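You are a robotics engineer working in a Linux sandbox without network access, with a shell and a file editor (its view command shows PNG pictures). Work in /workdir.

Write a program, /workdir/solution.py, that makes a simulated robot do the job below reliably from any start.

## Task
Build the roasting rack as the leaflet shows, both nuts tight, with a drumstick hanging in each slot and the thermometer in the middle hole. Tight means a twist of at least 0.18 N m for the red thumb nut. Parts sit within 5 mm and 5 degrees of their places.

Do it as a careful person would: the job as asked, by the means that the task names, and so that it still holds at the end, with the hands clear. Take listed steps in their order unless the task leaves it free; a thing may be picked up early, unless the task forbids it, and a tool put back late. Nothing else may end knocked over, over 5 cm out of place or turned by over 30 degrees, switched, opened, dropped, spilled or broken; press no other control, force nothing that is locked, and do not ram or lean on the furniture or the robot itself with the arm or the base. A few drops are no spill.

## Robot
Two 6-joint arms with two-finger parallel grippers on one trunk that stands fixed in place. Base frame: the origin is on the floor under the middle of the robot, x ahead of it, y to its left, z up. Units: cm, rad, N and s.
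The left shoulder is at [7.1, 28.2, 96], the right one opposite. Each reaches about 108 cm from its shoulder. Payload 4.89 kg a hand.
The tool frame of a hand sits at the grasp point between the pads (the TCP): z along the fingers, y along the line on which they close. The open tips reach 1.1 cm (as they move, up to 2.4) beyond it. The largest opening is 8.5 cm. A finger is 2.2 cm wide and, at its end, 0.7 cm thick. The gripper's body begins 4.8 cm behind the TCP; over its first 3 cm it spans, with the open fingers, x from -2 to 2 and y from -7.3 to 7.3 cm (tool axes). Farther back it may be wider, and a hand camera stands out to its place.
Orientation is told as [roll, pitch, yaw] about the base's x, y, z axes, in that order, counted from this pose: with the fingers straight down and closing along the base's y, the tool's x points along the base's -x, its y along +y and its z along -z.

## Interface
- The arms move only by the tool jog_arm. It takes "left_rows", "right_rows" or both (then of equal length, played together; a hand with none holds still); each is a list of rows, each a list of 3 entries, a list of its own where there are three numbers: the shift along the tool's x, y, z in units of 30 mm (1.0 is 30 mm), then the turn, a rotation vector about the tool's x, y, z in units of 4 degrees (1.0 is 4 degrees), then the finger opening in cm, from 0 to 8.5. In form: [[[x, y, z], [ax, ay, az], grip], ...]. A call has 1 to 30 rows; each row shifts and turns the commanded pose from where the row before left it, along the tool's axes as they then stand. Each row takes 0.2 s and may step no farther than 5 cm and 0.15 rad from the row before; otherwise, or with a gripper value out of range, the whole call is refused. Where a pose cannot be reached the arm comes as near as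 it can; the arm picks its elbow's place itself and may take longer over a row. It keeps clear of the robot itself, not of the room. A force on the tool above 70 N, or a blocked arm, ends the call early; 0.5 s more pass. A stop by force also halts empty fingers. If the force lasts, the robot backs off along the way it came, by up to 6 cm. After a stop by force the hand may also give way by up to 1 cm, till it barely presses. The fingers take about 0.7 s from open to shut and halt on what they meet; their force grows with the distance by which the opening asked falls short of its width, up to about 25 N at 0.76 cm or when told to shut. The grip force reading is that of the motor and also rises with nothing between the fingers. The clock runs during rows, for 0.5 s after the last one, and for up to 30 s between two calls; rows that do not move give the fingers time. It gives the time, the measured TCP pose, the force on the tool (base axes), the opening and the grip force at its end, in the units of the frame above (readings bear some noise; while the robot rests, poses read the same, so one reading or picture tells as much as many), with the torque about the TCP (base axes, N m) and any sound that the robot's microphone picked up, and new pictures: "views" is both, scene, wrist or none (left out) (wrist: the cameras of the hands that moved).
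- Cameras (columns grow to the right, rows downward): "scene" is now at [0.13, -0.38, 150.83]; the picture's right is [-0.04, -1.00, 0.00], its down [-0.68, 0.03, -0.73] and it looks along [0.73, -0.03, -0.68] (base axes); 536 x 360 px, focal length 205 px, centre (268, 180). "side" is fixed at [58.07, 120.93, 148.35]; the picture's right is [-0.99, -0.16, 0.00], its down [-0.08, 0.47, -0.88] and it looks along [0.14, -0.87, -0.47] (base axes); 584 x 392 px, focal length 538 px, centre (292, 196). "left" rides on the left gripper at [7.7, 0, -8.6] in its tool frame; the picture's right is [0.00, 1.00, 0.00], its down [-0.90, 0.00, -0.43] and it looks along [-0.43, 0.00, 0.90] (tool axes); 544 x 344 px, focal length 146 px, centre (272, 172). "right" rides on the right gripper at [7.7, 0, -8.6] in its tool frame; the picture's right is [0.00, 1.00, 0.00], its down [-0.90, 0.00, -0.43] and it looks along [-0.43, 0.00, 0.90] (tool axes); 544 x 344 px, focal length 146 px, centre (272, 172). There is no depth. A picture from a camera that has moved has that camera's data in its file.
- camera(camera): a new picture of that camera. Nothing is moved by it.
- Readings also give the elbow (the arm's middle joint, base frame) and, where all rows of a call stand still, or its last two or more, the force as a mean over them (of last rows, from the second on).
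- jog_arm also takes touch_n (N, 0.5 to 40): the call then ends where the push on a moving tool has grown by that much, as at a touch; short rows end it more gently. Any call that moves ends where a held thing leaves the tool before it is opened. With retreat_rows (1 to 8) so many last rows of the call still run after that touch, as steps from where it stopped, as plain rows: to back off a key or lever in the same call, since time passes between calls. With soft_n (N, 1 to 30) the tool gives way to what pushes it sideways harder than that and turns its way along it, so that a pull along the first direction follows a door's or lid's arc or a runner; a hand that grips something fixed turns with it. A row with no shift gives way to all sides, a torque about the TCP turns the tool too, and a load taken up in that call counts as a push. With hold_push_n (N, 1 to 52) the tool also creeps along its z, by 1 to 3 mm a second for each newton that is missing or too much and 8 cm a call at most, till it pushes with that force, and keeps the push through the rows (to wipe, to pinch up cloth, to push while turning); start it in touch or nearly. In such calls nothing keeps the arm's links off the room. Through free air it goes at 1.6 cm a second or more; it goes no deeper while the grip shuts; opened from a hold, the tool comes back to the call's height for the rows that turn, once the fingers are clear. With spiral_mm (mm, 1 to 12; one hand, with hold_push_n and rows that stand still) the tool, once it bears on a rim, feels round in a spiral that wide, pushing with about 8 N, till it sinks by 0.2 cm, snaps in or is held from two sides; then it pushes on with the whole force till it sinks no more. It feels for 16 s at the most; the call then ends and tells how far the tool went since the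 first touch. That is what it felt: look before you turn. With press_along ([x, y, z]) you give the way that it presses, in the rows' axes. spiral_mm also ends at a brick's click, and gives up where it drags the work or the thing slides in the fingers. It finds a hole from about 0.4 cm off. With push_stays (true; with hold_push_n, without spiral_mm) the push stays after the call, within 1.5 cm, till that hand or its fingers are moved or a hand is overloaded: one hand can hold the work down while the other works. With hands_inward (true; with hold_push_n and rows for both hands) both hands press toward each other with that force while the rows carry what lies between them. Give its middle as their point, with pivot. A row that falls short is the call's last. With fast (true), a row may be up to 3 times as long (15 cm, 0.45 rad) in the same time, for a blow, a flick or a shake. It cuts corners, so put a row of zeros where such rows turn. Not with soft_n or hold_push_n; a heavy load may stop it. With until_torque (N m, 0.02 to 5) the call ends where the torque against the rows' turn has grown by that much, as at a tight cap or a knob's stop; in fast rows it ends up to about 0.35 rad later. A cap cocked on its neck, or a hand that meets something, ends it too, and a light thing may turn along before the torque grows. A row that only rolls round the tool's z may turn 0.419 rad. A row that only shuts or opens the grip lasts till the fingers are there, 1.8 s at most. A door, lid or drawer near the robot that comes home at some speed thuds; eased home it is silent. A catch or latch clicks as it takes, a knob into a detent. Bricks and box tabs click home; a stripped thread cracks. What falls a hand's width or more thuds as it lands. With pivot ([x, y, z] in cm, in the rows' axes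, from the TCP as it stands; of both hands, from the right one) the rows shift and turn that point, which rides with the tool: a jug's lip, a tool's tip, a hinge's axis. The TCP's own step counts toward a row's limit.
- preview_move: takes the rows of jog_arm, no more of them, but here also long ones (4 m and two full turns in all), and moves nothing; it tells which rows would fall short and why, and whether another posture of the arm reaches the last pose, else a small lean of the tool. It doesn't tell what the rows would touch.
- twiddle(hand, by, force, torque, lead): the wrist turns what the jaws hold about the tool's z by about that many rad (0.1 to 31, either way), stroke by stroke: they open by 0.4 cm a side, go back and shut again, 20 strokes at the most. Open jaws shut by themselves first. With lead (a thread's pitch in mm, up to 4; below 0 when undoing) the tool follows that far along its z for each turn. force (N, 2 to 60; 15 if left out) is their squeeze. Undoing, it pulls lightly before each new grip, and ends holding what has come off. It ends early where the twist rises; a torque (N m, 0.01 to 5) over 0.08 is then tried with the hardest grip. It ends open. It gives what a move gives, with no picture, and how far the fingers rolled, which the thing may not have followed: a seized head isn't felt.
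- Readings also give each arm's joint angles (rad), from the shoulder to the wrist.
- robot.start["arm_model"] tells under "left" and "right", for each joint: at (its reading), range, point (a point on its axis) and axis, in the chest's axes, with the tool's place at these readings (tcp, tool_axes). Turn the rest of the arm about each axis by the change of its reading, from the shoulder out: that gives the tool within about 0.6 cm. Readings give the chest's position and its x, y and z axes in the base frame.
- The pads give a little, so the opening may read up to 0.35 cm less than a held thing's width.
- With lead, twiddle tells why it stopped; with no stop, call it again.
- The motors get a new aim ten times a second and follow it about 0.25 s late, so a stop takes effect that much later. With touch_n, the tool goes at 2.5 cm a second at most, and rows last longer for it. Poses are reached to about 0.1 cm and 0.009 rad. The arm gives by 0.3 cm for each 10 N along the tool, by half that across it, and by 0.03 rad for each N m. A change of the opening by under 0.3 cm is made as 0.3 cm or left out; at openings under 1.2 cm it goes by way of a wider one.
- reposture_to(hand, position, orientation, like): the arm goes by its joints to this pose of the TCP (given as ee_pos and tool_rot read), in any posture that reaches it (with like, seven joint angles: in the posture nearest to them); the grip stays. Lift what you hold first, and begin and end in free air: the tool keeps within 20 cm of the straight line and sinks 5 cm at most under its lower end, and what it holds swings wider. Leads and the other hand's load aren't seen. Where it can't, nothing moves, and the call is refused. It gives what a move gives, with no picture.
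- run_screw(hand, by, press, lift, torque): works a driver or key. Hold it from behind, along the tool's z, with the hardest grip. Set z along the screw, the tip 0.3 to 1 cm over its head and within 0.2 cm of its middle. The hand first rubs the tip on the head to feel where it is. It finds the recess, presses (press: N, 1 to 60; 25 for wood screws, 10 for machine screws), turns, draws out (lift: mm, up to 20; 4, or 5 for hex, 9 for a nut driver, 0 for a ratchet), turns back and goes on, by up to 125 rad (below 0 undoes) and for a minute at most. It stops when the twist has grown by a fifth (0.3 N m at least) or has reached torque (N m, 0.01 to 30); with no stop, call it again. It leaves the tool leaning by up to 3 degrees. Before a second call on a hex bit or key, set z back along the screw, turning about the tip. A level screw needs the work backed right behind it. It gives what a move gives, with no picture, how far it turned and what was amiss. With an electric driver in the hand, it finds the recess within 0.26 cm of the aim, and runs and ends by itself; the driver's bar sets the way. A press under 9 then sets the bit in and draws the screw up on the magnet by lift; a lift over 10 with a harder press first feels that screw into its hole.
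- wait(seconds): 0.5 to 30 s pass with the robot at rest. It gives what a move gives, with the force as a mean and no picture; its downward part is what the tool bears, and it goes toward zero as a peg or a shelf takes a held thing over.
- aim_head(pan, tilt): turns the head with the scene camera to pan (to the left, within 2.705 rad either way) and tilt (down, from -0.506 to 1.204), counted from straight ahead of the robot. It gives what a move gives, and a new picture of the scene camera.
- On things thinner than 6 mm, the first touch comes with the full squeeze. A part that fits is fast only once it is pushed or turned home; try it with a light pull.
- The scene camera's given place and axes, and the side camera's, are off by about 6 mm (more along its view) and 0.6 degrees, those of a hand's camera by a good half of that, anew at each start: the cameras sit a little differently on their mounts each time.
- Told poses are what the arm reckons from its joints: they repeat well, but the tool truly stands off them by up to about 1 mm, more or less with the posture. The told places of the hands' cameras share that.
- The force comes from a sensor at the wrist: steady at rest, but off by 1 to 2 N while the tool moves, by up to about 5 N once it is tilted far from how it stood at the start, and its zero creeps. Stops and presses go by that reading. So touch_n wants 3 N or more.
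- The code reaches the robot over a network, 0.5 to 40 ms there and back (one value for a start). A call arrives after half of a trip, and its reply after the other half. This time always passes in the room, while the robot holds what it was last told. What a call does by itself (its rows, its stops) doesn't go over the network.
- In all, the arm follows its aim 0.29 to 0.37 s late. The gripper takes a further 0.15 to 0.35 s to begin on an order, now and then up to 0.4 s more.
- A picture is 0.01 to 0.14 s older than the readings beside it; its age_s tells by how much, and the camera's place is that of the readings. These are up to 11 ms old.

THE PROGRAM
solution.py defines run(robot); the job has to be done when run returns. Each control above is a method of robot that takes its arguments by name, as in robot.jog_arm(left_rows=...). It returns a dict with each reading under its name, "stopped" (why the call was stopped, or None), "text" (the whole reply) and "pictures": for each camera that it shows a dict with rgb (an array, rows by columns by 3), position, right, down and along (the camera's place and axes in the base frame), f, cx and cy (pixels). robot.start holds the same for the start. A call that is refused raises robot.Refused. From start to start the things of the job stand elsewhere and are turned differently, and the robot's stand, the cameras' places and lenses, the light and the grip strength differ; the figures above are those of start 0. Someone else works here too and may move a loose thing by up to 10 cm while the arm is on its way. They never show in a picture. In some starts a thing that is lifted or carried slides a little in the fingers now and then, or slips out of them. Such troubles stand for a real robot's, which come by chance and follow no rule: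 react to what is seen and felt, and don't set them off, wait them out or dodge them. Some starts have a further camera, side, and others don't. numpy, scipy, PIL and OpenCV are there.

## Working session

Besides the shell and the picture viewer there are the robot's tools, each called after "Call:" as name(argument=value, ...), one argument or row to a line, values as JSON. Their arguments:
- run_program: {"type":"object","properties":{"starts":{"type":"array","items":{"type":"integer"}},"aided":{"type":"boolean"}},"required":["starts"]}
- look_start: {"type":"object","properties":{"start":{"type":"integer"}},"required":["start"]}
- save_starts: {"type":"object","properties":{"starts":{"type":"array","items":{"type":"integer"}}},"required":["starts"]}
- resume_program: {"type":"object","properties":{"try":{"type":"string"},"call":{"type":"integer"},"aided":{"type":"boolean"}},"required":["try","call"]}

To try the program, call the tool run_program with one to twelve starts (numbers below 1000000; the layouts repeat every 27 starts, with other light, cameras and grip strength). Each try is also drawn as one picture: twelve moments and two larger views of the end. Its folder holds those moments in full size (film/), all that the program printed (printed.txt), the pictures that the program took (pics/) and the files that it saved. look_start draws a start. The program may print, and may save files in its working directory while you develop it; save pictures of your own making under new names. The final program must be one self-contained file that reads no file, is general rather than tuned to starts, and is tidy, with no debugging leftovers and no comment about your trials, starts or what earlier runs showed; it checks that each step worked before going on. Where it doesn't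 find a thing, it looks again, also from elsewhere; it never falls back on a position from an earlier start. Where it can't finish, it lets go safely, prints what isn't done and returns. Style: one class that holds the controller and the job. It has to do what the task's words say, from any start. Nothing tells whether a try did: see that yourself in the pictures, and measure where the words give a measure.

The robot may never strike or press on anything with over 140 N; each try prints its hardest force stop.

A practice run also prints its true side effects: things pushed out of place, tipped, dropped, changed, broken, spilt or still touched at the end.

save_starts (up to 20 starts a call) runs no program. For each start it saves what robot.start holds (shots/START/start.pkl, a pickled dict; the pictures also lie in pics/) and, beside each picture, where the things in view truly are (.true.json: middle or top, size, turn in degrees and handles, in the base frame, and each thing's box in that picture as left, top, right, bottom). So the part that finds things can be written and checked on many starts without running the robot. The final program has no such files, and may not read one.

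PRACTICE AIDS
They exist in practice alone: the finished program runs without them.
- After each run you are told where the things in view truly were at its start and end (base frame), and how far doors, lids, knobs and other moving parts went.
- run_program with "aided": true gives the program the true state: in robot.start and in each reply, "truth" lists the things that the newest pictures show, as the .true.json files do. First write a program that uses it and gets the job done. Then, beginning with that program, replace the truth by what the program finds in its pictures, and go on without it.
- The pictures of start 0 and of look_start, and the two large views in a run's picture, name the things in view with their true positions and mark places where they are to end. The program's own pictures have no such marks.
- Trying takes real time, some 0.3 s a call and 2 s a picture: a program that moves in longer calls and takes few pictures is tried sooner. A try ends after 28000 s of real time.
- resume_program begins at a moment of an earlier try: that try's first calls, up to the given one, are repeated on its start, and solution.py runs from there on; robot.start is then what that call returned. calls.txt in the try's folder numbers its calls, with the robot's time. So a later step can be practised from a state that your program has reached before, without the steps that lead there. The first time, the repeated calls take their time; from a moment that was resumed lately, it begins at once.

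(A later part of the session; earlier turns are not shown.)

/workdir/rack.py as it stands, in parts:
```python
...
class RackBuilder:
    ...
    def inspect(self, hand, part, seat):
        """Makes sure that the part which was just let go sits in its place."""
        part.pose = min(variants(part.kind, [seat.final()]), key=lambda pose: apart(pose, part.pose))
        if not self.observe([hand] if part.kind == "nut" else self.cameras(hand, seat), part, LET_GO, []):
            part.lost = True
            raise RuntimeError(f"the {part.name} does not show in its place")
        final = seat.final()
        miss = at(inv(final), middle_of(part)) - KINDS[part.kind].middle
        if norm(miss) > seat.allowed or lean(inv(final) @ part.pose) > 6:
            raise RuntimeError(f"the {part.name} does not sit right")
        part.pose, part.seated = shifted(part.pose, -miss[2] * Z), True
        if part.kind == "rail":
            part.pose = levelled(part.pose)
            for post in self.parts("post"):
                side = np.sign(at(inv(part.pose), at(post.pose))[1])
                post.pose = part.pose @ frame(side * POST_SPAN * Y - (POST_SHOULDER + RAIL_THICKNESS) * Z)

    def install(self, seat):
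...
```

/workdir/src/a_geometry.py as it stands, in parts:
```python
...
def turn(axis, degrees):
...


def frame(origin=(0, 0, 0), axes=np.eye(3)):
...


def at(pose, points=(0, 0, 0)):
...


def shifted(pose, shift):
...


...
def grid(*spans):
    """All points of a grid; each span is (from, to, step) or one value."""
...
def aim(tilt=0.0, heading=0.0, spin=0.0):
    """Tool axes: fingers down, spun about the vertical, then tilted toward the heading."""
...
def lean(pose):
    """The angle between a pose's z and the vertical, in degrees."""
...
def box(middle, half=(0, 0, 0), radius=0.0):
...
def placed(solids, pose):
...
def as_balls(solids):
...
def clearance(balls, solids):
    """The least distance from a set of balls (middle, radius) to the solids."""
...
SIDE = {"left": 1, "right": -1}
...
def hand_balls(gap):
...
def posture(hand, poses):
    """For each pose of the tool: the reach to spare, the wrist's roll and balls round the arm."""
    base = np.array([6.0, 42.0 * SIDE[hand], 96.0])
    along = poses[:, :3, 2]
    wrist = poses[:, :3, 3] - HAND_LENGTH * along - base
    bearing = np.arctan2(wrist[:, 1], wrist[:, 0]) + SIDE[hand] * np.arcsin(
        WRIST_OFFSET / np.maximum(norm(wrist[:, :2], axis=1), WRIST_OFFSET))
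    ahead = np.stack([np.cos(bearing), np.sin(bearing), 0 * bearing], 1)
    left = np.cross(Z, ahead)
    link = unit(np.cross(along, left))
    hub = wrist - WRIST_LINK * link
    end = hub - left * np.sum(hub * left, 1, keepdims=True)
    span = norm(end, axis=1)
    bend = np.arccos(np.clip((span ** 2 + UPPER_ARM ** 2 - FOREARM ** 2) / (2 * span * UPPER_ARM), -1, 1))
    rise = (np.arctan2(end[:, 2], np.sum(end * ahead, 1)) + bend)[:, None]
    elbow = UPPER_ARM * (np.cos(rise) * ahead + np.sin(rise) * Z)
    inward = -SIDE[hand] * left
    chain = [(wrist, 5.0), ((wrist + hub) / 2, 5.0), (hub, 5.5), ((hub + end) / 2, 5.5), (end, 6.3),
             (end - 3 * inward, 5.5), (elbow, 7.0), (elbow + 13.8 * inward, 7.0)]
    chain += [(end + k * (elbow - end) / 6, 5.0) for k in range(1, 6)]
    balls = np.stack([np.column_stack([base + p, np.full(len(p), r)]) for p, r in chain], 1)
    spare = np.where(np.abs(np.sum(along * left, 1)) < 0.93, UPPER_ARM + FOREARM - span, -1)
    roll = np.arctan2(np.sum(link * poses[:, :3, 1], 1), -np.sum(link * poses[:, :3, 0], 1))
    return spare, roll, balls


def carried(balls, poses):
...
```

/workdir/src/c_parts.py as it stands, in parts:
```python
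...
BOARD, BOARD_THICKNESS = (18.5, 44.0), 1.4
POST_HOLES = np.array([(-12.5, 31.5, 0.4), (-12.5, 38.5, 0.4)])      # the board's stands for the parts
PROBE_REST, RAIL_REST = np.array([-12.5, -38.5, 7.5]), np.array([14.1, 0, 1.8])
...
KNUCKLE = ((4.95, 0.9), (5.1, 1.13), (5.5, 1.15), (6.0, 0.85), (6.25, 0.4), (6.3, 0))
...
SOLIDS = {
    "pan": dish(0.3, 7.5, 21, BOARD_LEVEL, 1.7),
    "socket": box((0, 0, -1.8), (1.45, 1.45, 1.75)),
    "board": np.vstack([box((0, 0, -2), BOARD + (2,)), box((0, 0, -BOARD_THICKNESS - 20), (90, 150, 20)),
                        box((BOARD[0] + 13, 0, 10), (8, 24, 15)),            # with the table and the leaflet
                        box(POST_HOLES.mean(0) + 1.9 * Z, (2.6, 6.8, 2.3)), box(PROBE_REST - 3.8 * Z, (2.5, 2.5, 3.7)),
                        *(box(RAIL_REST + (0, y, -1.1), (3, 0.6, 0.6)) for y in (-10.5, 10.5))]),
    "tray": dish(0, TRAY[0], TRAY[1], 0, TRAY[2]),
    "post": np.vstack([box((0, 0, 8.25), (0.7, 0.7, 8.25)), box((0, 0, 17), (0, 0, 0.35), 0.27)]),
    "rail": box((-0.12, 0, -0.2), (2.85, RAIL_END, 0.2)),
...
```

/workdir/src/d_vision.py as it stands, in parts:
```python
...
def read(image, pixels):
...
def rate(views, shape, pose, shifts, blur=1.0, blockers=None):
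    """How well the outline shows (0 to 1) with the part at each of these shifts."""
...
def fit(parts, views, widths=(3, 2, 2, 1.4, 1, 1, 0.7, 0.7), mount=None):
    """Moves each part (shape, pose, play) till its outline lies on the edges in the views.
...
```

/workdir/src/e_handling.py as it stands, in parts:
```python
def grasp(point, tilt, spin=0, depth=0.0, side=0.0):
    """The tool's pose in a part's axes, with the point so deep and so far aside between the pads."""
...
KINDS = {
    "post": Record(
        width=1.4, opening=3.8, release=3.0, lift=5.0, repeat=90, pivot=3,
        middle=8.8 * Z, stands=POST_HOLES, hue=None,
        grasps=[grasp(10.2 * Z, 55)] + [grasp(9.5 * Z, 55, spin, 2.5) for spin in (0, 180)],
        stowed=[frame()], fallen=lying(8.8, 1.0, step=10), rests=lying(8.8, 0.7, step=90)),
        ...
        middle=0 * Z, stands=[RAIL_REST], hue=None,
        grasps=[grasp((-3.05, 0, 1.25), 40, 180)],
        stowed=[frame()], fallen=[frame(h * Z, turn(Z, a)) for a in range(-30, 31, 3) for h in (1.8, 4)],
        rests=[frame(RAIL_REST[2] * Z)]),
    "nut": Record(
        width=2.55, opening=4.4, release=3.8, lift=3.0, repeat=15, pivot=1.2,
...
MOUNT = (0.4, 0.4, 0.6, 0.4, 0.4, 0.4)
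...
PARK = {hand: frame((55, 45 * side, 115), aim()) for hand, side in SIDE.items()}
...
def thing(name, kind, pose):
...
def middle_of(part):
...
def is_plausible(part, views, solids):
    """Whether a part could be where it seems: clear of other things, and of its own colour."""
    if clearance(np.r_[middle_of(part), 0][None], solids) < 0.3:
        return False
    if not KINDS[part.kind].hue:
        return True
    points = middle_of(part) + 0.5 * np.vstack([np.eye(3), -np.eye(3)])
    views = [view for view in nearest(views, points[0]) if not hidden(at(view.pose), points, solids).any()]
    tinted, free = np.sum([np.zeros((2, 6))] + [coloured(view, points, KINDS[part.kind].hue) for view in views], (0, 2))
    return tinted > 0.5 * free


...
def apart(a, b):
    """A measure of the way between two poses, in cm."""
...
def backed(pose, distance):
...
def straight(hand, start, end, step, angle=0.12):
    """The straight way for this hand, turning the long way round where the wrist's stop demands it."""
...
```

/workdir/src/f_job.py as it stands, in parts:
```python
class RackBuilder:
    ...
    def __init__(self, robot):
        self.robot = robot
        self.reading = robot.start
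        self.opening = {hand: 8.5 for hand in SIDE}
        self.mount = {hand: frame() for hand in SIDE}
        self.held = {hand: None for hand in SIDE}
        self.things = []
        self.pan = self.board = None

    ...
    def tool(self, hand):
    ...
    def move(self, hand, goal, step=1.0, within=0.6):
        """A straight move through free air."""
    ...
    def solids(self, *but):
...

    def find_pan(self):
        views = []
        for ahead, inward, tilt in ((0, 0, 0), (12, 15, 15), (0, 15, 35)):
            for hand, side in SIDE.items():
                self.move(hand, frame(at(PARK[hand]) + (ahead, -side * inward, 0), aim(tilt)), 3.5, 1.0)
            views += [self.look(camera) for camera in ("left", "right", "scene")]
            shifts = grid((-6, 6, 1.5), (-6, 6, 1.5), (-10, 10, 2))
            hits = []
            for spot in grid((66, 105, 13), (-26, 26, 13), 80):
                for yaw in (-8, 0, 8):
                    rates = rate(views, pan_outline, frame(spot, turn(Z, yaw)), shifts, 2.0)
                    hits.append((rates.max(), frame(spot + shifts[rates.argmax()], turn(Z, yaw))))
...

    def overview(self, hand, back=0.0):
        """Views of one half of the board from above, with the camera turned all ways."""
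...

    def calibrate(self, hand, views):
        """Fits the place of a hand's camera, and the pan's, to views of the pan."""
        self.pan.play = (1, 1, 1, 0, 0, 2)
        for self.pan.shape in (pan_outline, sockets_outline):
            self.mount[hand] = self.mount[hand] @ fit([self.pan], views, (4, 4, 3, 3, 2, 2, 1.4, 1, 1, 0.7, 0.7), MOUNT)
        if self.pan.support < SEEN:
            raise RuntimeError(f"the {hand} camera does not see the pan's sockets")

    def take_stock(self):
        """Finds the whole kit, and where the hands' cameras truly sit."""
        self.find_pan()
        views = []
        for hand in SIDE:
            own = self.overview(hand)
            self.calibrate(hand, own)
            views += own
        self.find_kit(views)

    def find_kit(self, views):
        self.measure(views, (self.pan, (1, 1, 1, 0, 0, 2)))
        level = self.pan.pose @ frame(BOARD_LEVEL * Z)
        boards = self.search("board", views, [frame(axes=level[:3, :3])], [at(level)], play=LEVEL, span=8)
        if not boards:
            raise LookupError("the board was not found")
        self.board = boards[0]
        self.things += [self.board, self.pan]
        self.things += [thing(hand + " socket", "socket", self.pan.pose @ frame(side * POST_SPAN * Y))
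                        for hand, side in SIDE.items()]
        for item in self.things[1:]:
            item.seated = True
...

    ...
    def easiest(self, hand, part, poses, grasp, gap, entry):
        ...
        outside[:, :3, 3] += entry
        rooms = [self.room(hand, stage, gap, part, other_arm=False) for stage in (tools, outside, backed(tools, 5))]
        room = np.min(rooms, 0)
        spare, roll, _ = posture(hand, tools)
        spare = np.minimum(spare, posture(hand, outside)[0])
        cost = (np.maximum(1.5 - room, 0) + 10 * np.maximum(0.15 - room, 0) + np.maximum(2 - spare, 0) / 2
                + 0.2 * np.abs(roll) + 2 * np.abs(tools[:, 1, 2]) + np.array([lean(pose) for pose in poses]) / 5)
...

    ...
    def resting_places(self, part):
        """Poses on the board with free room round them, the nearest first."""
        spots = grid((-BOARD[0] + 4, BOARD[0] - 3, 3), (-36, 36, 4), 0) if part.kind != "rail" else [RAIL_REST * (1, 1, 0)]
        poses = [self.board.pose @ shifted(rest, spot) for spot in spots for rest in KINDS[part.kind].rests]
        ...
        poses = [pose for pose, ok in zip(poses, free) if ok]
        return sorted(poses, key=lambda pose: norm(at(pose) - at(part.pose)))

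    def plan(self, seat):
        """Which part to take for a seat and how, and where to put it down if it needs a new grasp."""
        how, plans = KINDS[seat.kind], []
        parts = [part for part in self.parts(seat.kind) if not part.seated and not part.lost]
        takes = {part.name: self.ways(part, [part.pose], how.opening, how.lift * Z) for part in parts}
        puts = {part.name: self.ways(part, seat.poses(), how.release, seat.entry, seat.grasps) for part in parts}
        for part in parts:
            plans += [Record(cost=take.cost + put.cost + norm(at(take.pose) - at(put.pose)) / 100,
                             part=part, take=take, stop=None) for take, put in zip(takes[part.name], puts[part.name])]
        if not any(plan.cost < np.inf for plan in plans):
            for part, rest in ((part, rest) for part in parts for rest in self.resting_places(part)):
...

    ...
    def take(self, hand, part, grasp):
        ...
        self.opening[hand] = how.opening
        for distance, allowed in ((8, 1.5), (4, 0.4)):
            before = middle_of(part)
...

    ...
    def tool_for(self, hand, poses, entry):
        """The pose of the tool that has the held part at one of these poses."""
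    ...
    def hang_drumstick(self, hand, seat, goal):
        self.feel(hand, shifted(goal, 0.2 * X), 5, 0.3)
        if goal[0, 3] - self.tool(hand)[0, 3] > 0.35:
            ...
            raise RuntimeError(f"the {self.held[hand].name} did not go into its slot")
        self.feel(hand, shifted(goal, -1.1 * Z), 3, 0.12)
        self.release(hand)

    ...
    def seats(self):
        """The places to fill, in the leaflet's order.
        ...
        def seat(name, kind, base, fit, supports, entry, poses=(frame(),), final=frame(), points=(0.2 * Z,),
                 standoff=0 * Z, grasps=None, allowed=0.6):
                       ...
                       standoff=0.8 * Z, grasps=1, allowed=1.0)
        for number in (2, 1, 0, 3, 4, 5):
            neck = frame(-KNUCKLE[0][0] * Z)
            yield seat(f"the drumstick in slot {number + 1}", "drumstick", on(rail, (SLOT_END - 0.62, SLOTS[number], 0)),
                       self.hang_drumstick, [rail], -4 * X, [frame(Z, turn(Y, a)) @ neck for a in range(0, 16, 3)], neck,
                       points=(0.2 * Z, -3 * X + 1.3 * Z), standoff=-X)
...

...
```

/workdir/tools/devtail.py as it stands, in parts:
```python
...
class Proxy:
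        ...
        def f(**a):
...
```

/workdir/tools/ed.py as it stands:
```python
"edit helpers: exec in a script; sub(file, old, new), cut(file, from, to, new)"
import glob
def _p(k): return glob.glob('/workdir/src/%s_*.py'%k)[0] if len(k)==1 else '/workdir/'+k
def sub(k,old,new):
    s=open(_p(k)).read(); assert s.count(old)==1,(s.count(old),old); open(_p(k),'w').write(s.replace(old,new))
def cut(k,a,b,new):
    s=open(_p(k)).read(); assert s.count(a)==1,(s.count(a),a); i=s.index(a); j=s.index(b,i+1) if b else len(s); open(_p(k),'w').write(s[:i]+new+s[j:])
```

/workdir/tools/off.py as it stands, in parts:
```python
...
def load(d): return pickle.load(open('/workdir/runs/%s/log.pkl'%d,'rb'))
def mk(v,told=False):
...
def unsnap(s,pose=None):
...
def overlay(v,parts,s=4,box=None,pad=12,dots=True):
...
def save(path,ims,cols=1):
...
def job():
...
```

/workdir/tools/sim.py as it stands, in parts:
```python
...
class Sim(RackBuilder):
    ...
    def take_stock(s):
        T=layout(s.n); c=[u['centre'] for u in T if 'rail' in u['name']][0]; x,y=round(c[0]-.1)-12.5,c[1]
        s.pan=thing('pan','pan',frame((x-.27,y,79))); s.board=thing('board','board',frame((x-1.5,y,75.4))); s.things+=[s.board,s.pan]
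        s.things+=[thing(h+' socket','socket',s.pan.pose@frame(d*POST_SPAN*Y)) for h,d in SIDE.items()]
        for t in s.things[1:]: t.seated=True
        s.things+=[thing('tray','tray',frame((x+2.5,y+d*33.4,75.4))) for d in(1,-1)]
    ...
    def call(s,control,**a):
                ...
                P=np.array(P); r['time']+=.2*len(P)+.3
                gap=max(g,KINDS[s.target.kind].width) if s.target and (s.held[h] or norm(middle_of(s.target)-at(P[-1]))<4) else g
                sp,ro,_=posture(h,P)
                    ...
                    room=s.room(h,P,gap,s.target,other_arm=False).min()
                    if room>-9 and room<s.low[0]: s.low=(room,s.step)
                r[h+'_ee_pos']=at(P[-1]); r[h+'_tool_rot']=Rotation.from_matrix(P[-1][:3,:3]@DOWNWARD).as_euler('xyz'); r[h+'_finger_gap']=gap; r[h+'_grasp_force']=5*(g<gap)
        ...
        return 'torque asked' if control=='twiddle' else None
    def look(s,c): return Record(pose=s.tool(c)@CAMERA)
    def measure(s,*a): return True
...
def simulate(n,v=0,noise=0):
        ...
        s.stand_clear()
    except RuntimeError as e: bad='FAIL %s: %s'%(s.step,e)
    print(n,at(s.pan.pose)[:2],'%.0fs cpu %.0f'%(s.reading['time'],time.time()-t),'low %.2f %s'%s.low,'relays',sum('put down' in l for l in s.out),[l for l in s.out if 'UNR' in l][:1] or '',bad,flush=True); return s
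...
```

```bash
cd /workdir && cat > /tmp/p.py <<'EOF'
__name__='x'
exec(open('/workdir/tools/sim.py').read())
for run in ('025_start5','025_start14'):
    L=load(run); print(run)
    for s in L['things']: print('  ',s['name'],middle_of(unsnap(s)),'lean %.1f yaw %.1f sup %.2f'%(lean(s['pose']),np.degrees(np.arctan2(s['pose'][1,0],s['pose'][0,0])),s['support']))
d=pickle.load(open('shots/5/start.pkl','rb'))
print([(j['range']) for j in d['arm_model']['left']['joints']] if 'joints' in d['arm_model']['left'] else d['arm_model']['left'])
EOF
python /tmp/p.py | sed 's/  */ /g; s/\[ /[/g; s/ \]/]/g'; grep -n 'search\|S[0-9]' runs/025_start5/dev.txt | cut -c1-120 | sed 's/  */ /g' | head -30
```

```text
025_start5
 board [88.19 -4.07 75.5] lean 0.0 yaw -0.0 sup 0.29
 pan [89.35 -3.97 79.1] lean 0.0 yaw -0.0 sup 0.54
 left socket [89.36 14.65 79.1] lean 0.0 yaw -0.0 sup 0.00
 right socket [89.35 -22.59 79.1] lean 0.0 yaw -0.0 sup 0.00
 tray 1 [92.03 -37.37 75.5] lean 0.0 yaw -0.0 sup 0.73
 tray 2 [91.46 29.03 75.5] lean 0.0 yaw -0.0 sup 0.30
 rail [102.27 -4.02 77.35] lean 0.1 yaw 0.9 sup 0.34
 post 1 [104.31 -10.49 76.74] lean 90.3 yaw -13.6 sup 0.54
 post 2 [96.08 3.49 75.68] lean 91.6 yaw 6.7 sup 0.35
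 thermometer [75.55 -42.42 83.63] lean 0.1 yaw -0.0 sup 0.52
 drumstick 1 [90.59 -37.37 78.01] lean 89.9 yaw -0.1 sup 0.62
 drumstick 2 [90.62 -30.75 77.98] lean 89.9 yaw -0.1 sup 0.61
 drumstick 3 [90.56 -43.98 78.] lean 89.8 yaw -0.1 sup 0.60
 drumstick 4 [91.64 29.07 77.99] lean 89.9 yaw -0.1 sup 0.34
 drumstick 5 [91.42 22.53 77.97] lean 90.2 yaw 179.2 sup 0.32
 drumstick 6 [91.7 35.57 77.99] lean 89.9 yaw 0.4 sup 0.32
 nut 1 [71.51 -25.06 76.29] lean 0.0 yaw -0.0 sup 0.58
 nut 2 [104.49 -33.1 76.29] lean 0.0 yaw -0.0 sup 0.39
025_start14
 board [87.99 5.89 75.47] lean 0.0 yaw 0.1 sup 0.43
 pan [88.99 5.91 79.07] lean 0.0 yaw -0.3 sup 0.66
 left socket [89.16 24.52 78.9] lean 0.0 yaw -0.3 sup 0.61
 right socket [88.87 -12.7 78.91] lean 0.0 yaw -0.3 sup 0.58
 tray 1 [91.99 -27.44 75.47] lean 0.0 yaw 0.0 sup 0.70
 tray 2 [91.87 39.34 75.47] lean 0.0 yaw 0.1 sup 0.54
 rail [88.98 5.87 92.61] lean 0.0 yaw -0.1 sup 0.50
 post 1 [88.84 -12.85 84.51] lean 0.4 yaw -0.1 sup 0.48
 post 2 [89. 24.49 84.51] lean 0.0 yaw -0.1 sup 0.34
 thermometer [75.47 -32.43 83.61] lean 0.1 yaw 0.1 sup 0.40
 drumstick 1 [90.57 -20.83 77.95] lean 90.0 yaw 179.8 sup 0.60
 drumstick 2 [90.55 -27.44 77.98] lean 90.0 yaw 179.9 sup 0.59
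 drumstick 3 [90.51 -34.02 77.98] lean 89.9 yaw -0.1 sup 0.55
 drumstick 4 [90.41 45.89 77.97] lean 89.6 yaw 0.0 sup 0.49
 drumstick 5 [90.46 32.74 77.98] lean 89.8 yaw -0.1 sup 0.47
 drumstick 6 [90.42 39.34 77.97] lean 89.8 yaw 0.0 sup 0.47
 nut 1 [89.24 -12.75 93.41] lean 1.7 yaw -135.1 sup 0.61
 nut 2 [71.05 -25.54 76.25] lean 0.0 yaw 0.1 sup 0.48
{'at': [0.20368, 0.13439, 0.0, 1.52734, 1.66138, 1.57115, 0.20508], 'range': [[-2.96706, 2.96706], [-1.65806, 1.95477], [0.0, 0.0], [0.03491, 2.86234], [-1.15192, 4.76475], [-2.96706, 2.96706], [-3.05433, 3.05433]], 'point': [[6.0, 42.0, 0.0], [3.21, 28.48, 0.0], [3.21, 28.48, 0.0], [11.44, 40.16, 42.12], [49.67, 32.27, 38.56], [47.1, 19.83, 38.56], [56.89, 17.81, 28.56]], 'axis': [[0.0, 0.0, -1.0], [0.2022, 0.9793, 0.0], [0.0, 0.0, 0.0], [0.2022, 0.9793, 0.0], [-0.2022, -0.9793, 0.0], [0.9793, -0.2022, -0.0003], [0.0002, -0.0005, 1.0]], 'slides': [False, False, False, False, False, False, False], 'tcp': [56.89, 17.82, 14.35], 'tool_axes': [[-1.0, -0.0015, 0.0002], [-0.0015, 1.0, 0.0005], [-0.0002, 0.0005, -1.0]]}
9: 69.4 search board 0.5s 1
10: 69.4 S1 board sup 0.29 at [88.19 -4.07 75.5 ] lean 0.0
11: 69.4 search tray 9.1s 2
12: 69.4 S2 tray 1 sup 0.73 at [ 92.03 -37.37 76.45] lean 0.0/0 E[0.03 0.03 0.15]
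13: 69.4 S2 tray 2 sup 0.30 at [91.46 29.03 76.45] lean 0.0/0 E[-0.54 -0.37 0.15]
14: 69.4 search rail 1.2s 1
15: 69.4 S3 rail sup 0.34 at [102.15 -4.02 77.15] lean 0.1/0 E[ 0.05 -0.02 0.15]
16: 69.4 search post 0.9s 1
17: 69.4 S4 post 1 sup 0.28 at [76.33 33.96 84.71] lean 1.1/0 E[ 0.83 -0.54 0.11]
18: 131.0 search post 0.3s 1
19: 131.0 S5 post 1 sup 0.33 at [75.07 27.15 84.73] lean 0.3/0 E[-0.43 -0.35 0.13]
20: 131.0 search post 130.0s 2
21: 131.0 S6 post 1 sup 0.54 at [104.31 -10.49 76.74] lean 90.3/0 E[ 28.81 -37.99 -7.86]
22: 131.0 S6 post 2 sup 0.35 at [96.08 3.49 75.68] lean 91.6/0 E[ 20.58 -24.01 -8.92]
23: 131.0 search thermometer 0.1s 1
24: 131.0 S7 thermometer sup 0.52 at [ 75.55 -42.42 80.23] lean 0.1/0 E[0.05 0.08 0.13]
25: 131.0 search drumstick 5.1s 6
26: 131.0 S8 drumstick 1 sup 0.62 at [ 92.09 -37.38 78.01] lean 89.9/90 E[0.09 0.02 0.11]
27: 131.0 S8 drumstick 2 sup 0.61 at [ 92.12 -30.76 77.98] lean 89.9/90 E[0.12 0.04 0.08]
28: 131.0 S8 drumstick 3 sup 0.60 at [ 92.06 -43.98 78.01] lean 89.8/90 E[0.06 0.02 0.11]
29: 131.0 S8 drumstick 4 sup 0.34 at [93.14 29.07 77.99] lean 89.9/90 E[ 1.14 -0.33 0.09]
30: 131.0 S8 drumstick 5 sup 0.32 at [92.92 22.5 77.97] lean 90.2/90 E[ 0.92 -0.3 0.07]
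31: 131.0 S8 drumstick 6 sup 0.32 at [93.2 35.59 77.99] lean 89.9/90 E[ 1.2 -0.41 0.09]
32: 131.0 search nut 3.7s 2
33: 131.0 S9 nut 1 sup 0.58 at [ 71.51 -25.06 76.29] lean 0.0/0 E[0.11 0.04 0.09]
34: 131.0 S9 nut 2 sup 0.39 at [104.49 -33.1 76.29] lean 0.0/0 E[0.19 0. 0.09]
```

```bash
cd /workdir && for r in 025_start5 025_start3 025_start0 025_start14 025_start18 025_start26; do grep -A1 'calibrate\|find_pan' runs/$r/dev.txt | grep -- '->' | cut -c1-140 | sed 's/  */ /g'; done; cat > /tmp/p.py <<'EOF'
exec(open('/workdir/tools/off.py').read())
L=load('025_start5'); P=[unsnap(s) for s in L['things'] if s['kind']=='pan']; P[0].blockers=None
V=[mk(v) for v in L['views'] if v['camera']=='left'][1:7]
save('v/a.png',[overlay(v,P,1,(0,0,544,344)) for v in V],2)
EOF
python /tmp/p.py
```

```text
 7.5 -> pan sup 0.62 at [88.05 -4.85 79.38] lean 0.0
 39.7 -> [-0.93 -0.83 0.37 -2.75 0.35 0.74] views 6 pan [88.54 -3.34 80.9 ]
 69.4 -> [-0.27 -0.36 0.5 -0.41 0. 0.11] views 6 pan [89.37 -3.93 79.05]
 7.0 -> pan sup 0.56 at [85.01 5.6 77.07] lean 0.0
 38.1 -> [-0.33 0.25 0.3 0.33 -0.01 0.09] views 6 pan [84.25 5.9 79.01]
 67.1 -> [ 0.07 -0.24 0.15 -0.67 0.11 -0.6 ] views 6 pan [84.2 6.1 78.89]
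 7.2 -> pan sup 0.67 at [84.18 0.81 77.05] lean 0.0
 39.5 -> [-0.13 0.33 0.26 -0.18 0.14 -0.13] views 6 pan [84.21 1.02 78.98]
 67.6 -> [-0.07 0.2 -0.06 -0.16 -0.11 0.16] views 6 pan [84.28 0.99 78.96]
 7.7 -> pan sup 0.64 at [89.65 5.59 77.1 ] lean 0.0
 40.4 -> [ 0.17 0.41 -0.21 0.26 0.07 -0.22] views 6 pan [89.17 5.89 79.04]
 71.4 -> [ 0.09 -0.22 0. -0.21 0.11 0.15] views 6 pan [89.3 6. 79.02]
 7.3 -> pan sup 0.63 at [84.37 1.12 77.42] lean 0.0
 38.5 -> [ 0.1 -0.31 0.22 -0.35 0.09 -0. ] views 6 pan [84.14 1.07 78.85]
 67.2 -> [-0.04 0.01 0.45 0. -0.2 0.16] views 6 pan [84.24 1.04 79.04]
 7.6 -> pan sup 0.65 at [89.86 11. 77.02] lean 0.0
 40.2 -> [ 0.05 -0.29 0.3 -0.36 -0.22 -0.15] views 6 pan [89.24 11.02 79. ]
 69.1 -> [-0.12 -0.13 -0.24 -0.36 0.31 -0.1 ] views 6 pan [89.17 11.03 78.98]
```

View /workdir/v/a.png

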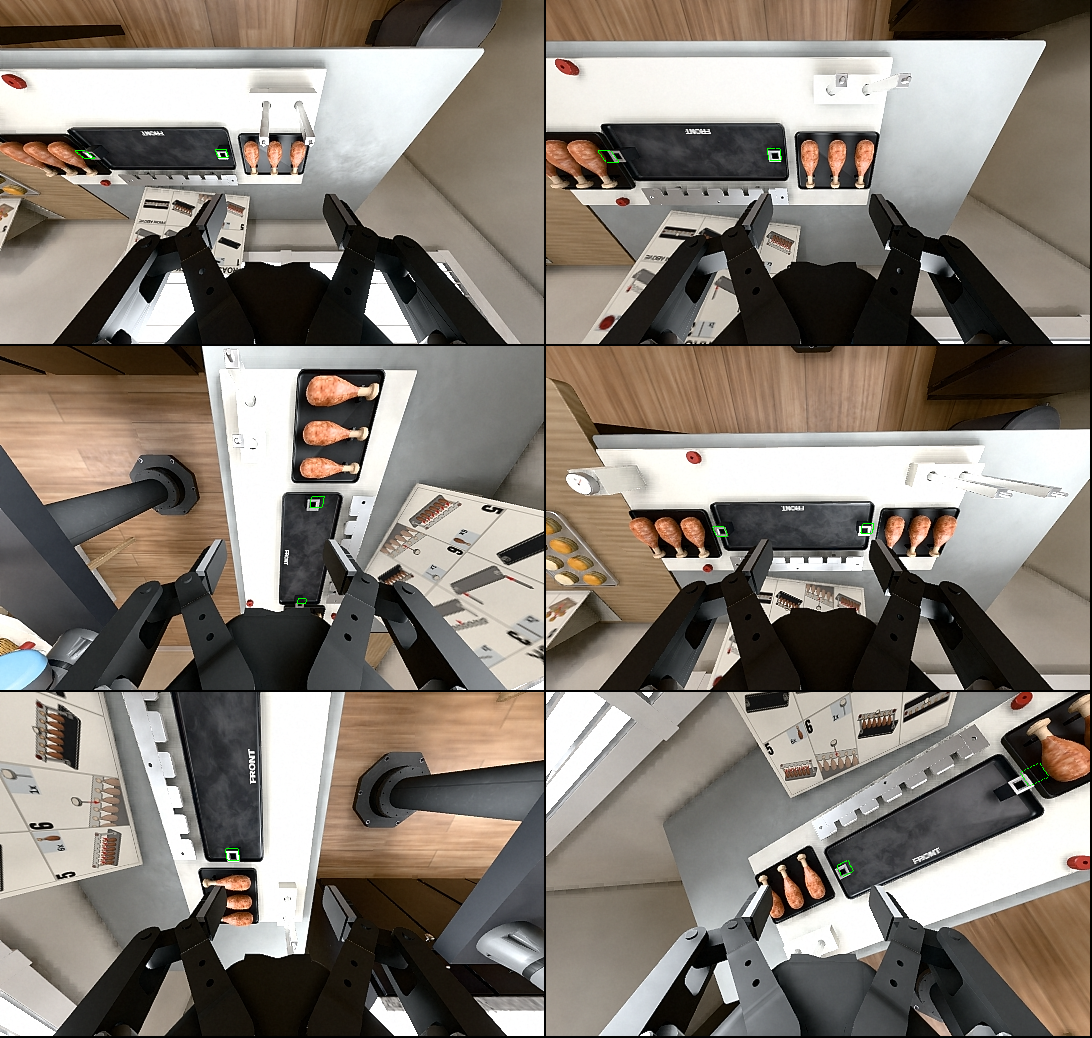

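```bash
cd /workdir && python - <<'EOF'
exec(open('/workdir/tools/ed.py').read())
cut('f','    def find_pan(self)','    def overview(','''    def locate_pan(self, views, spots, yaws, step):
        """Searches for the pan round the spots, in height as well; tells whether it shows."""
        shifts, hits = step * grid((-4, 4, 1), (-4, 4, 1), (-7, 7, 1.4)), []
        for spot, yaw in itertools.product(spots, yaws):
            pose = frame(spot, turn(Z, yaw) @ self.pan.pose[:3, :3])
            rates = rate(views, pan_outline, pose, shifts, 2.0)
            hits.append((rates.max(), shifted(pose, shifts[rates.argmax()])))
        pans = [thing("pan", "pan", pose) for _, pose in sorted(hits, key=lambda hit: -hit[0])[:4]]
        for pan in pans:
            pan.play = (3, 3, 3, 0, 0, 8)
            fit([pan], views, (4, 4, 3, 3, 2, 2, 1.4, 1.4))
        best = max(pans, key=lambda pan: pan.support)
        if best.support > 0.3:
            self.pan = best
        return best.support > 0.3

    def find_pan(self):
        views = []
        for ahead, inward, tilt in ((0, 0, 0), (12, 15, 15), (0, 15, 35)):
            for hand, side in SIDE.items():
                self.move(hand, frame(at(PARK[hand]) + (ahead, -side * inward, 0), aim(tilt)), 3.5, 1.0)
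            views += [self.look(camera) for camera in ("left", "right", "scene")]
            if self.locate_pan(views, grid((66, 105, 13), (-26, 26, 13), 80), (-8, 0, 8), 1.5):
                return
        raise LookupError("the pan was not found")

''')
sub('f','self.pan = self.board = None','self.pan, self.board = thing("pan", "pan", frame()), None')
cut('f','    def calibrate(self','    def find_kit(','''    def calibrate(self, hand, views):
        """Fits the place of a hand's camera, and the pan's, to views of the pan; tells whether they agree."""
        if not self.locate_pan(views, [at(self.pan.pose)], (-2, 0, 2), 0.7):
            return False
        self.pan.play, mount = (1, 1, 1, 0, 0, 2), frame()
        for self.pan.shape in (pan_outline, sockets_outline):
            mount = mount @ fit([self.pan], views, (4, 4, 3, 3, 2, 2, 1.4, 1, 1, 0.7, 0.7), MOUNT)
        if self.pan.support < 0.42 or apart(mount, frame()) > 2:
            return False
        self.mount[hand] = mount
        return True

    def take_stock(self):
        """Finds the whole kit, and where the hands' cameras truly sit."""
        self.find_pan()
        views = []
        for hand in SIDE:
            for back in (0, 3, 6):
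                own = self.overview(hand, back)
                if self.calibrate(hand, own):
                    break
            else:
                raise LookupError(f"the {hand} camera does not make out the pan")
            views += own
        self.find_kit(views)

''')
sub('f','''        self.things += [self.board, self.pan]
''','''        self.things += [self.board, thing("stands", "stands", self.board.pose), self.pan]
''')
sub('f','for item in self.things[1:]:','for item in self.things[2:]:')
cut('c','    "board": np.vstack([box((0, 0, -2)','    "tray": dish','''    "board": np.vstack([box((0, 0, -2), BOARD + (2,)), box((0, 0, -BOARD_THICKNESS - 20), (90, 150, 20)),
                        box((BOARD[0] + 13, 0, 10), (8, 24, 15))]),          # with the table and the leaflet
    "stands": np.vstack([box(POST_HOLES.mean(0) + 1.9 * Z, (2.6, 6.8, 2.3)),
                         box(PROBE_REST - 3.8 * Z, (2.5, 2.5, 3.7)),
                         *(box(RAIL_REST + (0, y, -1.1), (3, 0.6, 0.6)) for y in (-10.5, 10.5))]),
''')
cut('f','''        spots = grid((-BOARD[0] + 4''','''        return sorted(poses, key=lambda pose: norm''','''        if part.kind == "rail":
            return [self.board.pose @ frame(RAIL_REST)]
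        spots = grid((-BOARD[0] + 3.5, BOARD[0] - 3, 2.5), (-36, 36, 4), 0)
        poses = np.array([self.board.pose @ shifted(rest, spot) for spot in spots for rest in KINDS[part.kind].rests])
        poses = poses[clearance(carried(as_balls(SOLIDS[part.kind]), poses), self.solids(part, self.board)) > 2.5]
''')
sub('e','''
        rests=[frame(RAIL_REST[2] * Z)]),''',' rests=[]),')
sub('e','grasps=[grasp((-3.05, 0, 1.25), 40, 180)],','grasps=[grasp((-3.05, y, 1.25), 40, 180) for y in (0, -5.64, 5.64)],')
sub('e','''    if clearance(np.r_[middle_of(part), 0][None], solids) < 0.3:
        return False
''','''    if clearance(np.r_[middle_of(part), 0][None], solids) < 0.3:
        return False
    if lean(part.pose) > 30 and clearance(as_balls(placed(SOLIDS[part.kind], part.pose)), solids) < -0.7:
        return False
''')
sub('f','''        rooms = [self.room(hand, stage, gap, part, other_arm=False) for stage in (tools, outside, backed(tools, 5))]
        room = np.min(rooms, 0)
        spare, roll, _ = posture(hand, tools)
        spare = np.minimum(spare, posture(hand, outside)[0])
''','''        stages = tools, outside, backed(tools, 6.5)
        room = np.min([self.room(hand, stage, gap, part, other_arm=False) for stage in stages], 0)
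        spare, roll = np.min([posture(hand, stage)[0] for stage in stages], 0), posture(hand, tools)[1]
''')
sub('f','for distance, allowed in ((8, 1.5), (4, 0.4)):','for distance, allowed in ((6.5, 1.5), (3.5, 0.4)):')
sub('f','''            plans += [Record(cost=take.cost + put.cost + norm(at(take.pose) - at(put.pose)) / 100,
                             part=part, take=take, stop=None) for take, put in zip(takes[part.name], puts[part.name])]
''','''            plans += [Record(cost=take.cost + put.cost - side * take.pose[1, 3] / 30, part=part, take=take, stop=None)
                      for take, put in zip(takes[part.name], puts[part.name])]
''')
sub('f','''        how, plans = KINDS[seat.kind], []
''','''        how, plans = KINDS[seat.kind], []
        side = np.sign(seat.final()[1, 3] - self.pan.pose[1, 3])
''')
sub('tools/sim.py',"s.things+=[s.board,s.pan]","s.things+=[s.board,thing('stands','stands',s.board.pose),s.pan]")
sub('tools/sim.py',"s.things[1:]","s.things[2:]")
EOF
cat > /tmp/c.py <<'EOF'
exec(open('/workdir/tools/off.py').read())
rng=np.random.default_rng(0)
for d in sorted(glob.glob('runs/02[15]_*')):
    L=load(d[5:]); out=[]
    tr=[u['centre'] for v in L['views'][:15] for u in v['truth'] if 'pan' in u['name']][0]; c=np.array(tr)+(-.27,0,1.8)
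    for h in SIDE:
        j=job(); j.pan=thing('pan','pan',frame(c+rng.uniform(-1,1,3)*(2,2,3.5),turn(Z,rng.uniform(-2,2))))
        V=[mk(v,True) for v in L['views'] if v['camera']==h][1:7]
        ok=j.calibrate(h,V); out.append('%s %.2f E%s m%.2f'%(ok,j.pan.support,at(j.pan.pose)-c,apart(j.mount[h],frame())))
    print(d[5:],*out)
EOF
python /tmp/c.py | sed 's/  */ /g; s/\[ /[/g; s/ \]/]/g' & python tools/sim.py 3 5 14 18 26 2>&1 | sed 's/  */ /g; s/\[ /[/g; s/ \]/]/g'; wait
```

```text
021_start1 True 0.79 E[-0.11 -0.17 -0.] m0.56 True 0.59 E[0.04 0.07 -0.11] m0.52
021_start10 True 0.73 E[0.04 0.06 -0.09] m0.78 True 0.75 E[-0.07 0.09 0.03] m0.59
021_start12 True 0.81 E[0.02 0.02 -0.07] m0.39 True 0.80 E[-0. -0.06 0.07] m0.42
021_start18 True 0.77 E[-0.1 0.08 -0.04] m0.43 True 0.76 E[0.02 0.03 0.06] m0.48
021_start22 True 0.85 E[0.02 -0.1 0.] m0.51 True 0.73 E[-0.02 0.09 -0.18] m0.43
021_start26 True 0.83 E[-0.01 0.03 -0.05] m0.57 True 0.78 E[-0.01 0.04 0.01] m0.31
021_start5 True 0.79 E[-0.01 0.05 -0.01] m0.81 True 0.82 E[0.1 0.08 -0.02] m0.73
021_start6 True 0.79 E[0.02 0.05 0.05] m0.27 True 0.82 E[-0.04 -0.12 -0.05] m0.76
025_start0 True 0.72 E[-0.03 0.02 -0.02] m0.50 True 0.75 E[0.05 -0.01 -0.04] m0.27
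025_start14 True 0.59 E[-0.06 -0.11 0.05] m0.56 True 0.78 E[0.07 0. 0.02] m0.30
025_start18 True 0.77 E[-0.09 0.07 -0.15] m0.47 True 0.77 E[0.01 0.04 0.04] m0.50
025_start26 True 0.83 E[0.01 0.02 -0.] m0.51 True 0.76 E[-0.06 0.03 -0.02] m0.40
025_start3 True 0.75 E[0.02 -0.1 0.01] m0.58 True 0.64 E[-0.03 0.1 -0.1] m0.48
025_start5 True 0.83 E[-0.01 0.06 -0.03] m0.80 True 0.82 E[0.14 0.07 0.05] m0.77
3 [84.23 6.] 295s cpu 30 low 0.09 the drumstick in slot 5 relays 0 FAIL the drumstick in slot 6: the left arm has no clear way
5 [89.23 -4.] 351s cpu 34 low -0.67 the drumstick in slot 4 relays 1 
14 [89.23 6.] 280s cpu 26 low -0.34 the drumstick in slot 2 relays 0 FAIL the drumstick in slot 6: the left arm has no clear way
18 [84.23 1.] 365s cpu 39 low 0.04 the left nut relays 1 
Traceback (most recent call last):
 File "/workdir/tools/sim.py", line 72, in <module>
 for n in [a for a in sys.argv[1:] if a.isdigit()]: simulate(int(n),'-v' in sys.argv,'-n' in sys.argv)
 ~~~~~~~~^^^^^^^^^^^^^^^^^^^^^^^^^^^^^^^^^^^^^^^^^^
 File "/workdir/tools/sim.py", line 67, in simulate
 for seat in s.seats(): s.install(seat)
 ~~~~~~~~~^^^^^^
 File "/workdir/tools/sim.py", line 62, in install
 s.step=seat.name; s.say(seat.name); h=s.fetch(seat); p=s.held[h]; seat.fit(h,seat,s.align(h,seat)); s.inspect(h,p,seat)
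 ~~~~~~~^^^^^^
 File "/workdir/src/f_job.py", line 453, in fetch
 self.find_again(part)
 ~~~~~~~~~~~~~~~^^^^^^
 File "/workdir/src/f_job.py", line 372, in find_again
 for found in self.search_board(part.kind, views, poses, play=LOOSE):
 ~~~~~~~~~~~~~~~~~^^^^^^^^^^^^^^^^^^^^^^^^^^^^^^^^^^^^^
 File "/workdir/src/f_job.py", line 246, in search_board
 return self.search(kind, views, poses, spots, *but, **options)
 ~~~~~~~~~~~^^^^^^^^^^^^^^^^^^^^^^^^^^^^^^^^^^^^^^^^^^^^
 File "/workdir/src/f_job.py", line 218, in search
 rates = rate(nearest(views, spot), OUTLINES[kind], pose, shifts, blockers=blockers)
 File "/workdir/src/d_vision.py", line 59, in rate
 if blur not in view.slopes:
 ^^^^^^^^^^^
AttributeError: 'types.SimpleNamespace' object has no attribute 'slopes'
```

```bash
cd /workdir && python - <<'EOF'
exec(open('/workdir/tools/ed.py').read())
sub('f','self.pan.support < 0.42 or apart(mount, frame()) > 2','self.pan.support < 0.45 or apart(mount, frame()) > 1.7')
sub('tools/sim.py',"-at(P[-1]))<4)","-at(P[-1]))<(4 if s.target.kind!='rail' else 7))")
sub('tools/sim.py',"s.low=(room,s.step)","s.low=(room,s.step+' '+'/'.join(f.name for f in traceback.extract_stack()[-5:-2])+' '+h)")
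EOF
python tools/sim.py 3 -v 2>&1 | sed 's/  */ /g; s/\[ /[/g; s/ \]/]/g' | tail -n +16 & python tools/sim.py 5 26 -v 2>&1 | sed 's/  */ /g; s/\[ /[/g; s/ \]/]/g' > /tmp/o.txt; wait; sed -n '13,41p' /tmp/o.txt; tail -n +42 /tmp/o.txt | grep -A2 'rail\|^26'
```

```text
the drumstick in slot 3
 take right drumstick 4 [85.5 -27.4 77.9] along [-0.24 0. -0.97] spare 5.9 roll 0.0 room 0.47
 put right along [0.97 0. -0.24] spare 15.0 roll 0.1 room 1.37 watcher 19
the drumstick in slot 2
 take right drumstick 5 [85.5 -34. 77.9] along [-0.24 -0.2 -0.95] spare 6.2 roll 0.0 room 0.35
 put right along [0.95 0.2 -0.24] spare 20.7 roll 0.0 room 0.15 watcher 19
the drumstick in slot 1
 take right drumstick 3 [85.5 -20.8 77.9] along [-0.24 0.2 -0.95] spare 5.7 roll -0.0 room 0.35
 put right along [0.95 0.2 -0.24] spare 23.5 roll 0.0 room 0.15 watcher 19
the drumstick in slot 4
 take left drumstick 1 [85.5 39.4 77.9] along [-0.34 0. -0.94] spare 4.3 roll 0.1 room 0.47
 put left along [0.92 -0.2 -0.34] spare 24.7 roll -0.0 room 0.15 watcher 18
the drumstick in slot 5
 take left drumstick 0 [85.5 46. 77.9] along [-0.34 0.2 -0.92] spare 4.5 roll 0.1 room 0.30
 put left along [0.92 -0.2 -0.34] spare 27.1 roll 0.0 room 0.15 watcher 18
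the drumstick in slot 6
 take left drumstick 2 [85.5 32.8 77.9] along [-0.34 -0.2 -0.92] spare 4.2 roll 0.2 room 0.30
3 [84.23 6.] 295s cpu 30 low 0.09 the drumstick in slot 5 take/close_on/set_jaws left relays 0 FAIL the drumstick in slot 6: the left arm has no clear way
the left nut
 take right nut 0 [104.3 -33.1 76.2] along [0.42 0. -0.91] spare 3.8 roll -0.0 room 0.55
 put down [73. -16. 75.4]
 take left nut 0 [73. -16. 76.2] along [0. 0. -1.] spare 3.9 roll -0.0 room 0.50
 put left along [0.08 0. -1.] spare 3.5 roll 0.4 room 0.98 watcher 24
the drumstick in slot 3
 take right drumstick 4 [90.5 -37.4 77.9] along [-0.14 0. -0.99] spare 4.9 roll -0.1 room 0.47
 put right along [0.97 0. -0.24] spare 17.3 roll 0.1 room 2.34 watcher 19
the drumstick in slot 2
 take right drumstick 5 [90.5 -44. 77.9] along [-0.14 -0.21 -0.97] spare 5.1 roll -0.1 room 0.41
 put right along [0.96 0.21 -0.19] spare 20.7 roll 0.0 room 0.30 watcher 19
the drumstick in slot 1
 take right drumstick 3 [90.5 -30.8 77.9] along [-0.14 0.21 -0.97] spare 4.8 roll -0.1 room 0.41
 put right along [0.96 0.21 -0.19] spare 22.7 roll -0.0 room 0.23 watcher 18
the drumstick in slot 4
 take left drumstick 1 [90.5 29.4 77.9] along [-0.14 0. -0.99] spare 4.1 roll 0.0 room 0.47
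 put left along [0.96 -0.21 -0.19] spare 14.3 roll -0.0 room 0.24 watcher 18
the drumstick in slot 5
 take left drumstick 0 [90.5 36. 77.9] along [-0.14 0.21 -0.97] spare 4.4 roll -0.0 room 0.41
 put left along [0.96 -0.21 -0.19] spare 17.2 roll -0.0 room 0.30 watcher 18
the drumstick in slot 6
 take left drumstick 2 [90.5 22.8 77.9] along [-0.14 -0.21 -0.97] spare 3.9 roll 0.0 room 0.41
 put left along [0.96 -0.21 -0.19] spare 19.7 roll -0.0 room 0.23 watcher 18
the thermometer
 take right thermometer [75.5 -42.5 83.55] along [0.57 0. -0.82] spare 36.3 roll -0.2 room 0.97
 put right along [0.57 0. -0.82] spare 9.8 roll 0.3 room 0.40 watcher 23
5 [89.23 -4.] 351s cpu 35 low -0.67 the drumstick in slot 4 install/hang_drumstick/feel left relays 1 
the post in the right socket
 take left post 0 [75.5 42.5 84.6] along [0.82 0. -0.57] spare 39.5 roll 0.2 room 1.57
the rail
 take left rail [102.1 11. 77.2] along [0.64 0. -0.77] spare 4.6 roll 2.9 room 0.88
 put left along [0.64 0. -0.77] spare 15.7 roll 2.9 room 8.45 watcher 76
the right nut
26 [89.23 11.] 81s cpu 16 low 0.82 the rail take/close_on/set_jaws left relays 0 FAIL the right nut: no nut can be taken to its place
```

```bash
cd /workdir && python - <<'EOF'
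exec(open('/workdir/tools/ed.py').read())
sub('tools/sim.py',"+' '+h)","+' '+h+' '+s.who(h,P,gap))")
sub('tools/sim.py',"    def look(s,c)","""    def who(s,h,P,gap):
        B=np.concatenate([carried(hand_balls(gap),P),posture(h,P)[2]],1); T=[t for t in s.things if t is not s.target]
        c=[clearance(B,placed(SOLIDS[t.kind],t.pose)) for t in T]; k=int(np.argmin([x.min() for x in c])); i=c[k].argmin()
        b=clearance(B[i][:,None],placed(SOLIDS[T[k].kind],T[k].pose)).argmin(); n=len(hand_balls(gap))
        return '%s ball %s row %d/%d'%(T[k].name,hand_balls(gap)[b] if b<n else 'arm%d'%(b-n),i,len(P))
    def look(s,c)""")
sub('tools/sim.py',"bad='FAIL %s: %s'%(s.step,e)","bad='FAIL %s: %s %s'%(s.step,e,[f.name for f in traceback.extract_tb(e.__traceback__)][2:]); s.exc=e")
EOF
python tools/sim.py 3 14 | sed 's/  */ /g; s/\[ /[/g; s/ \]/]/g' & python tools/sim.py 5 | sed 's/  */ /g; s/\[ /[/g; s/ \]/]/g'; wait
```

```text
5 [89.23 -4.] 351s cpu 34 low -0.67 the drumstick in slot 4 install/hang_drumstick/feel left board ball arm4 row 2/3 relays 1 
3 [84.23 6.] 295s cpu 30 low 0.09 the drumstick in slot 5 take/close_on/set_jaws left tray ball [-0.75 2.45 1.82 0.36] row 1/2 relays 0 FAIL the drumstick in slot 6: the left arm has no clear way ['align', 'align', 'go', 'follow']
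14 [89.23 6.] 280s cpu 26 low -0.34 the drumstick in slot 2 hang_drumstick/release/move right board ball arm4 row 0/7 relays 0 FAIL the drumstick in slot 6: the left arm has no clear way ['align', 'align', 'go', 'follow']
```

```bash
cd /workdir && python - <<'EOF'
exec(open('/workdir/tools/ed.py').read())
sub('a','(end, 6.3),','(end, 7.2),')
sub('f','''            neck = frame(-KNUCKLE[0][0] * Z)
''','')
sub('f','''        for number in (2, 1, 0, 3, 4, 5):
''','''        neck = frame(-KNUCKLE[0][0] * Z)
        for number in (2, 1, 0, 3, 4, 5):
''')
sub('f','''[rail], -4 * X, [frame(Z, turn(Y, a)) @ neck for a in range(0, 16, 3)], neck,''','''[rail], Z - 4 * X, [frame(axes=turn(Y, a)) @ neck for a in range(0, 16, 3)], neck,''')
sub('f','shifted(goal, 0.2 * X), 5, 0.3)','shifted(goal, Z + 0.2 * X), 5, 0.3)')
sub('f','shifted(goal, -1.1 * Z), 3, 0.12)','shifted(goal, -0.2 * Z), 3, 0.12)')
EOF
cat > /tmp/p.py <<'EOF'
__name__='x'
exec(open('/workdir/tools/sim.py').read())
s=simulate(3); h='left'; seat=list(s.seats())[-2]
goal=shifted(s.tool_for(h,seat.poses(),seat.entry),seat.entry+seat.standoff); E=np.array([s.tool(h),goal])
print(at(E[0]),at(goal),goal[:3,2],s.room(h,E,s.opening[h],load=s.held[h]),s.who(h,E[:1],s.opening[h]),s.who(h,E[1:],s.opening[h]),posture(h,E)[:2])
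for k in (0,1):
  for sh in ((0, 0, 5), (0, 0, 12), (0, 0, 22), (-7, 0, 1), (-14, 0, 4), (-10, 0, 14), (-20, 0, 20)):
    P=straight(h,E[k],shifted(E[k],sh),2.); print(k,sh,s.room(h,P,s.opening[h],load=s.held[h]))
EOF
python /tmp/p.py | sed 's/  */ /g; s/\[ /[/g; s/ \]/]/g'
```

```text
3 [84.23 6.] 294s cpu 28 low 0.09 the drumstick in slot 5 take/close_on/set_jaws left tray ball [-0.75 2.45 1.82 0.36] row 1/2 relays 0 FAIL the drumstick in slot 6: the left arm has no clear way ['align', 'align', 'go', 'follow']
[84.92 32.98 82.75] [77.28 20.37 86.67] [0.92 -0.3 -0.24] [2.04 1.65] rail ball [0. -5.79 -7. 1.] row 0/1 board ball arm4 row 0/1 (array([6.5 , 33.18]), array([0.16, 0.07]))
0 (0, 0, 5) [1.53 1.75 1.69]
0 (0, 0, 12) [1.53 1.64 2.05 2.49 3.28 3.71]
0 (0, 0, 22) [1.53 1.64 2.05 2.49 3.28 3.71 4.28 5.21 6.56 8.16 -9.]
0 (-7, 0, 1) [1.91 1.79 1.7 2.1]
0 (-14, 0, 4) [1.79 1.62 1.53 2.02 2.74 3. 3.48 3.96]
0 (-10, 0, 14) [1.53 1.72 1.64 2.07 2.61 3.9 5.18 5.8 6.33]
0 (-20, 0, 20) [1.55 1.59 1.64 1.83 2.89 4.09 5.37 5.6 5.75 6.37 7.38 8.66 10.11 11.67 13.32]
1 (0, 0, 5) [2.07 1.56 1.07]
1 (0, 0, 12) [1.91 1.55 1.05 1.07 1.83 3.27]
1 (0, 0, 22) [1.91 1.55 1.05 1.07 1.83 3.27 4.99 6.82 8.72 10.65 12.39]
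1 (-7, 0, 1) [1.9 2.14 2.39 2.64]
1 (-14, 0, 4) [2.15 2.64 3.14 3.64 4.14 4.64 5.14 5.64]
1 (-10, 0, 14) [3.1 3.79 4.41 5.49 6.61 7.86 9.3 10.86 12.5]
1 (-20, 0, 20) [2.98 4.28 5.19 6.36 7.72 9.06 10.5 12.04 13.64 14.98 16.31 17.64 18.98 20.31 21.64]
```

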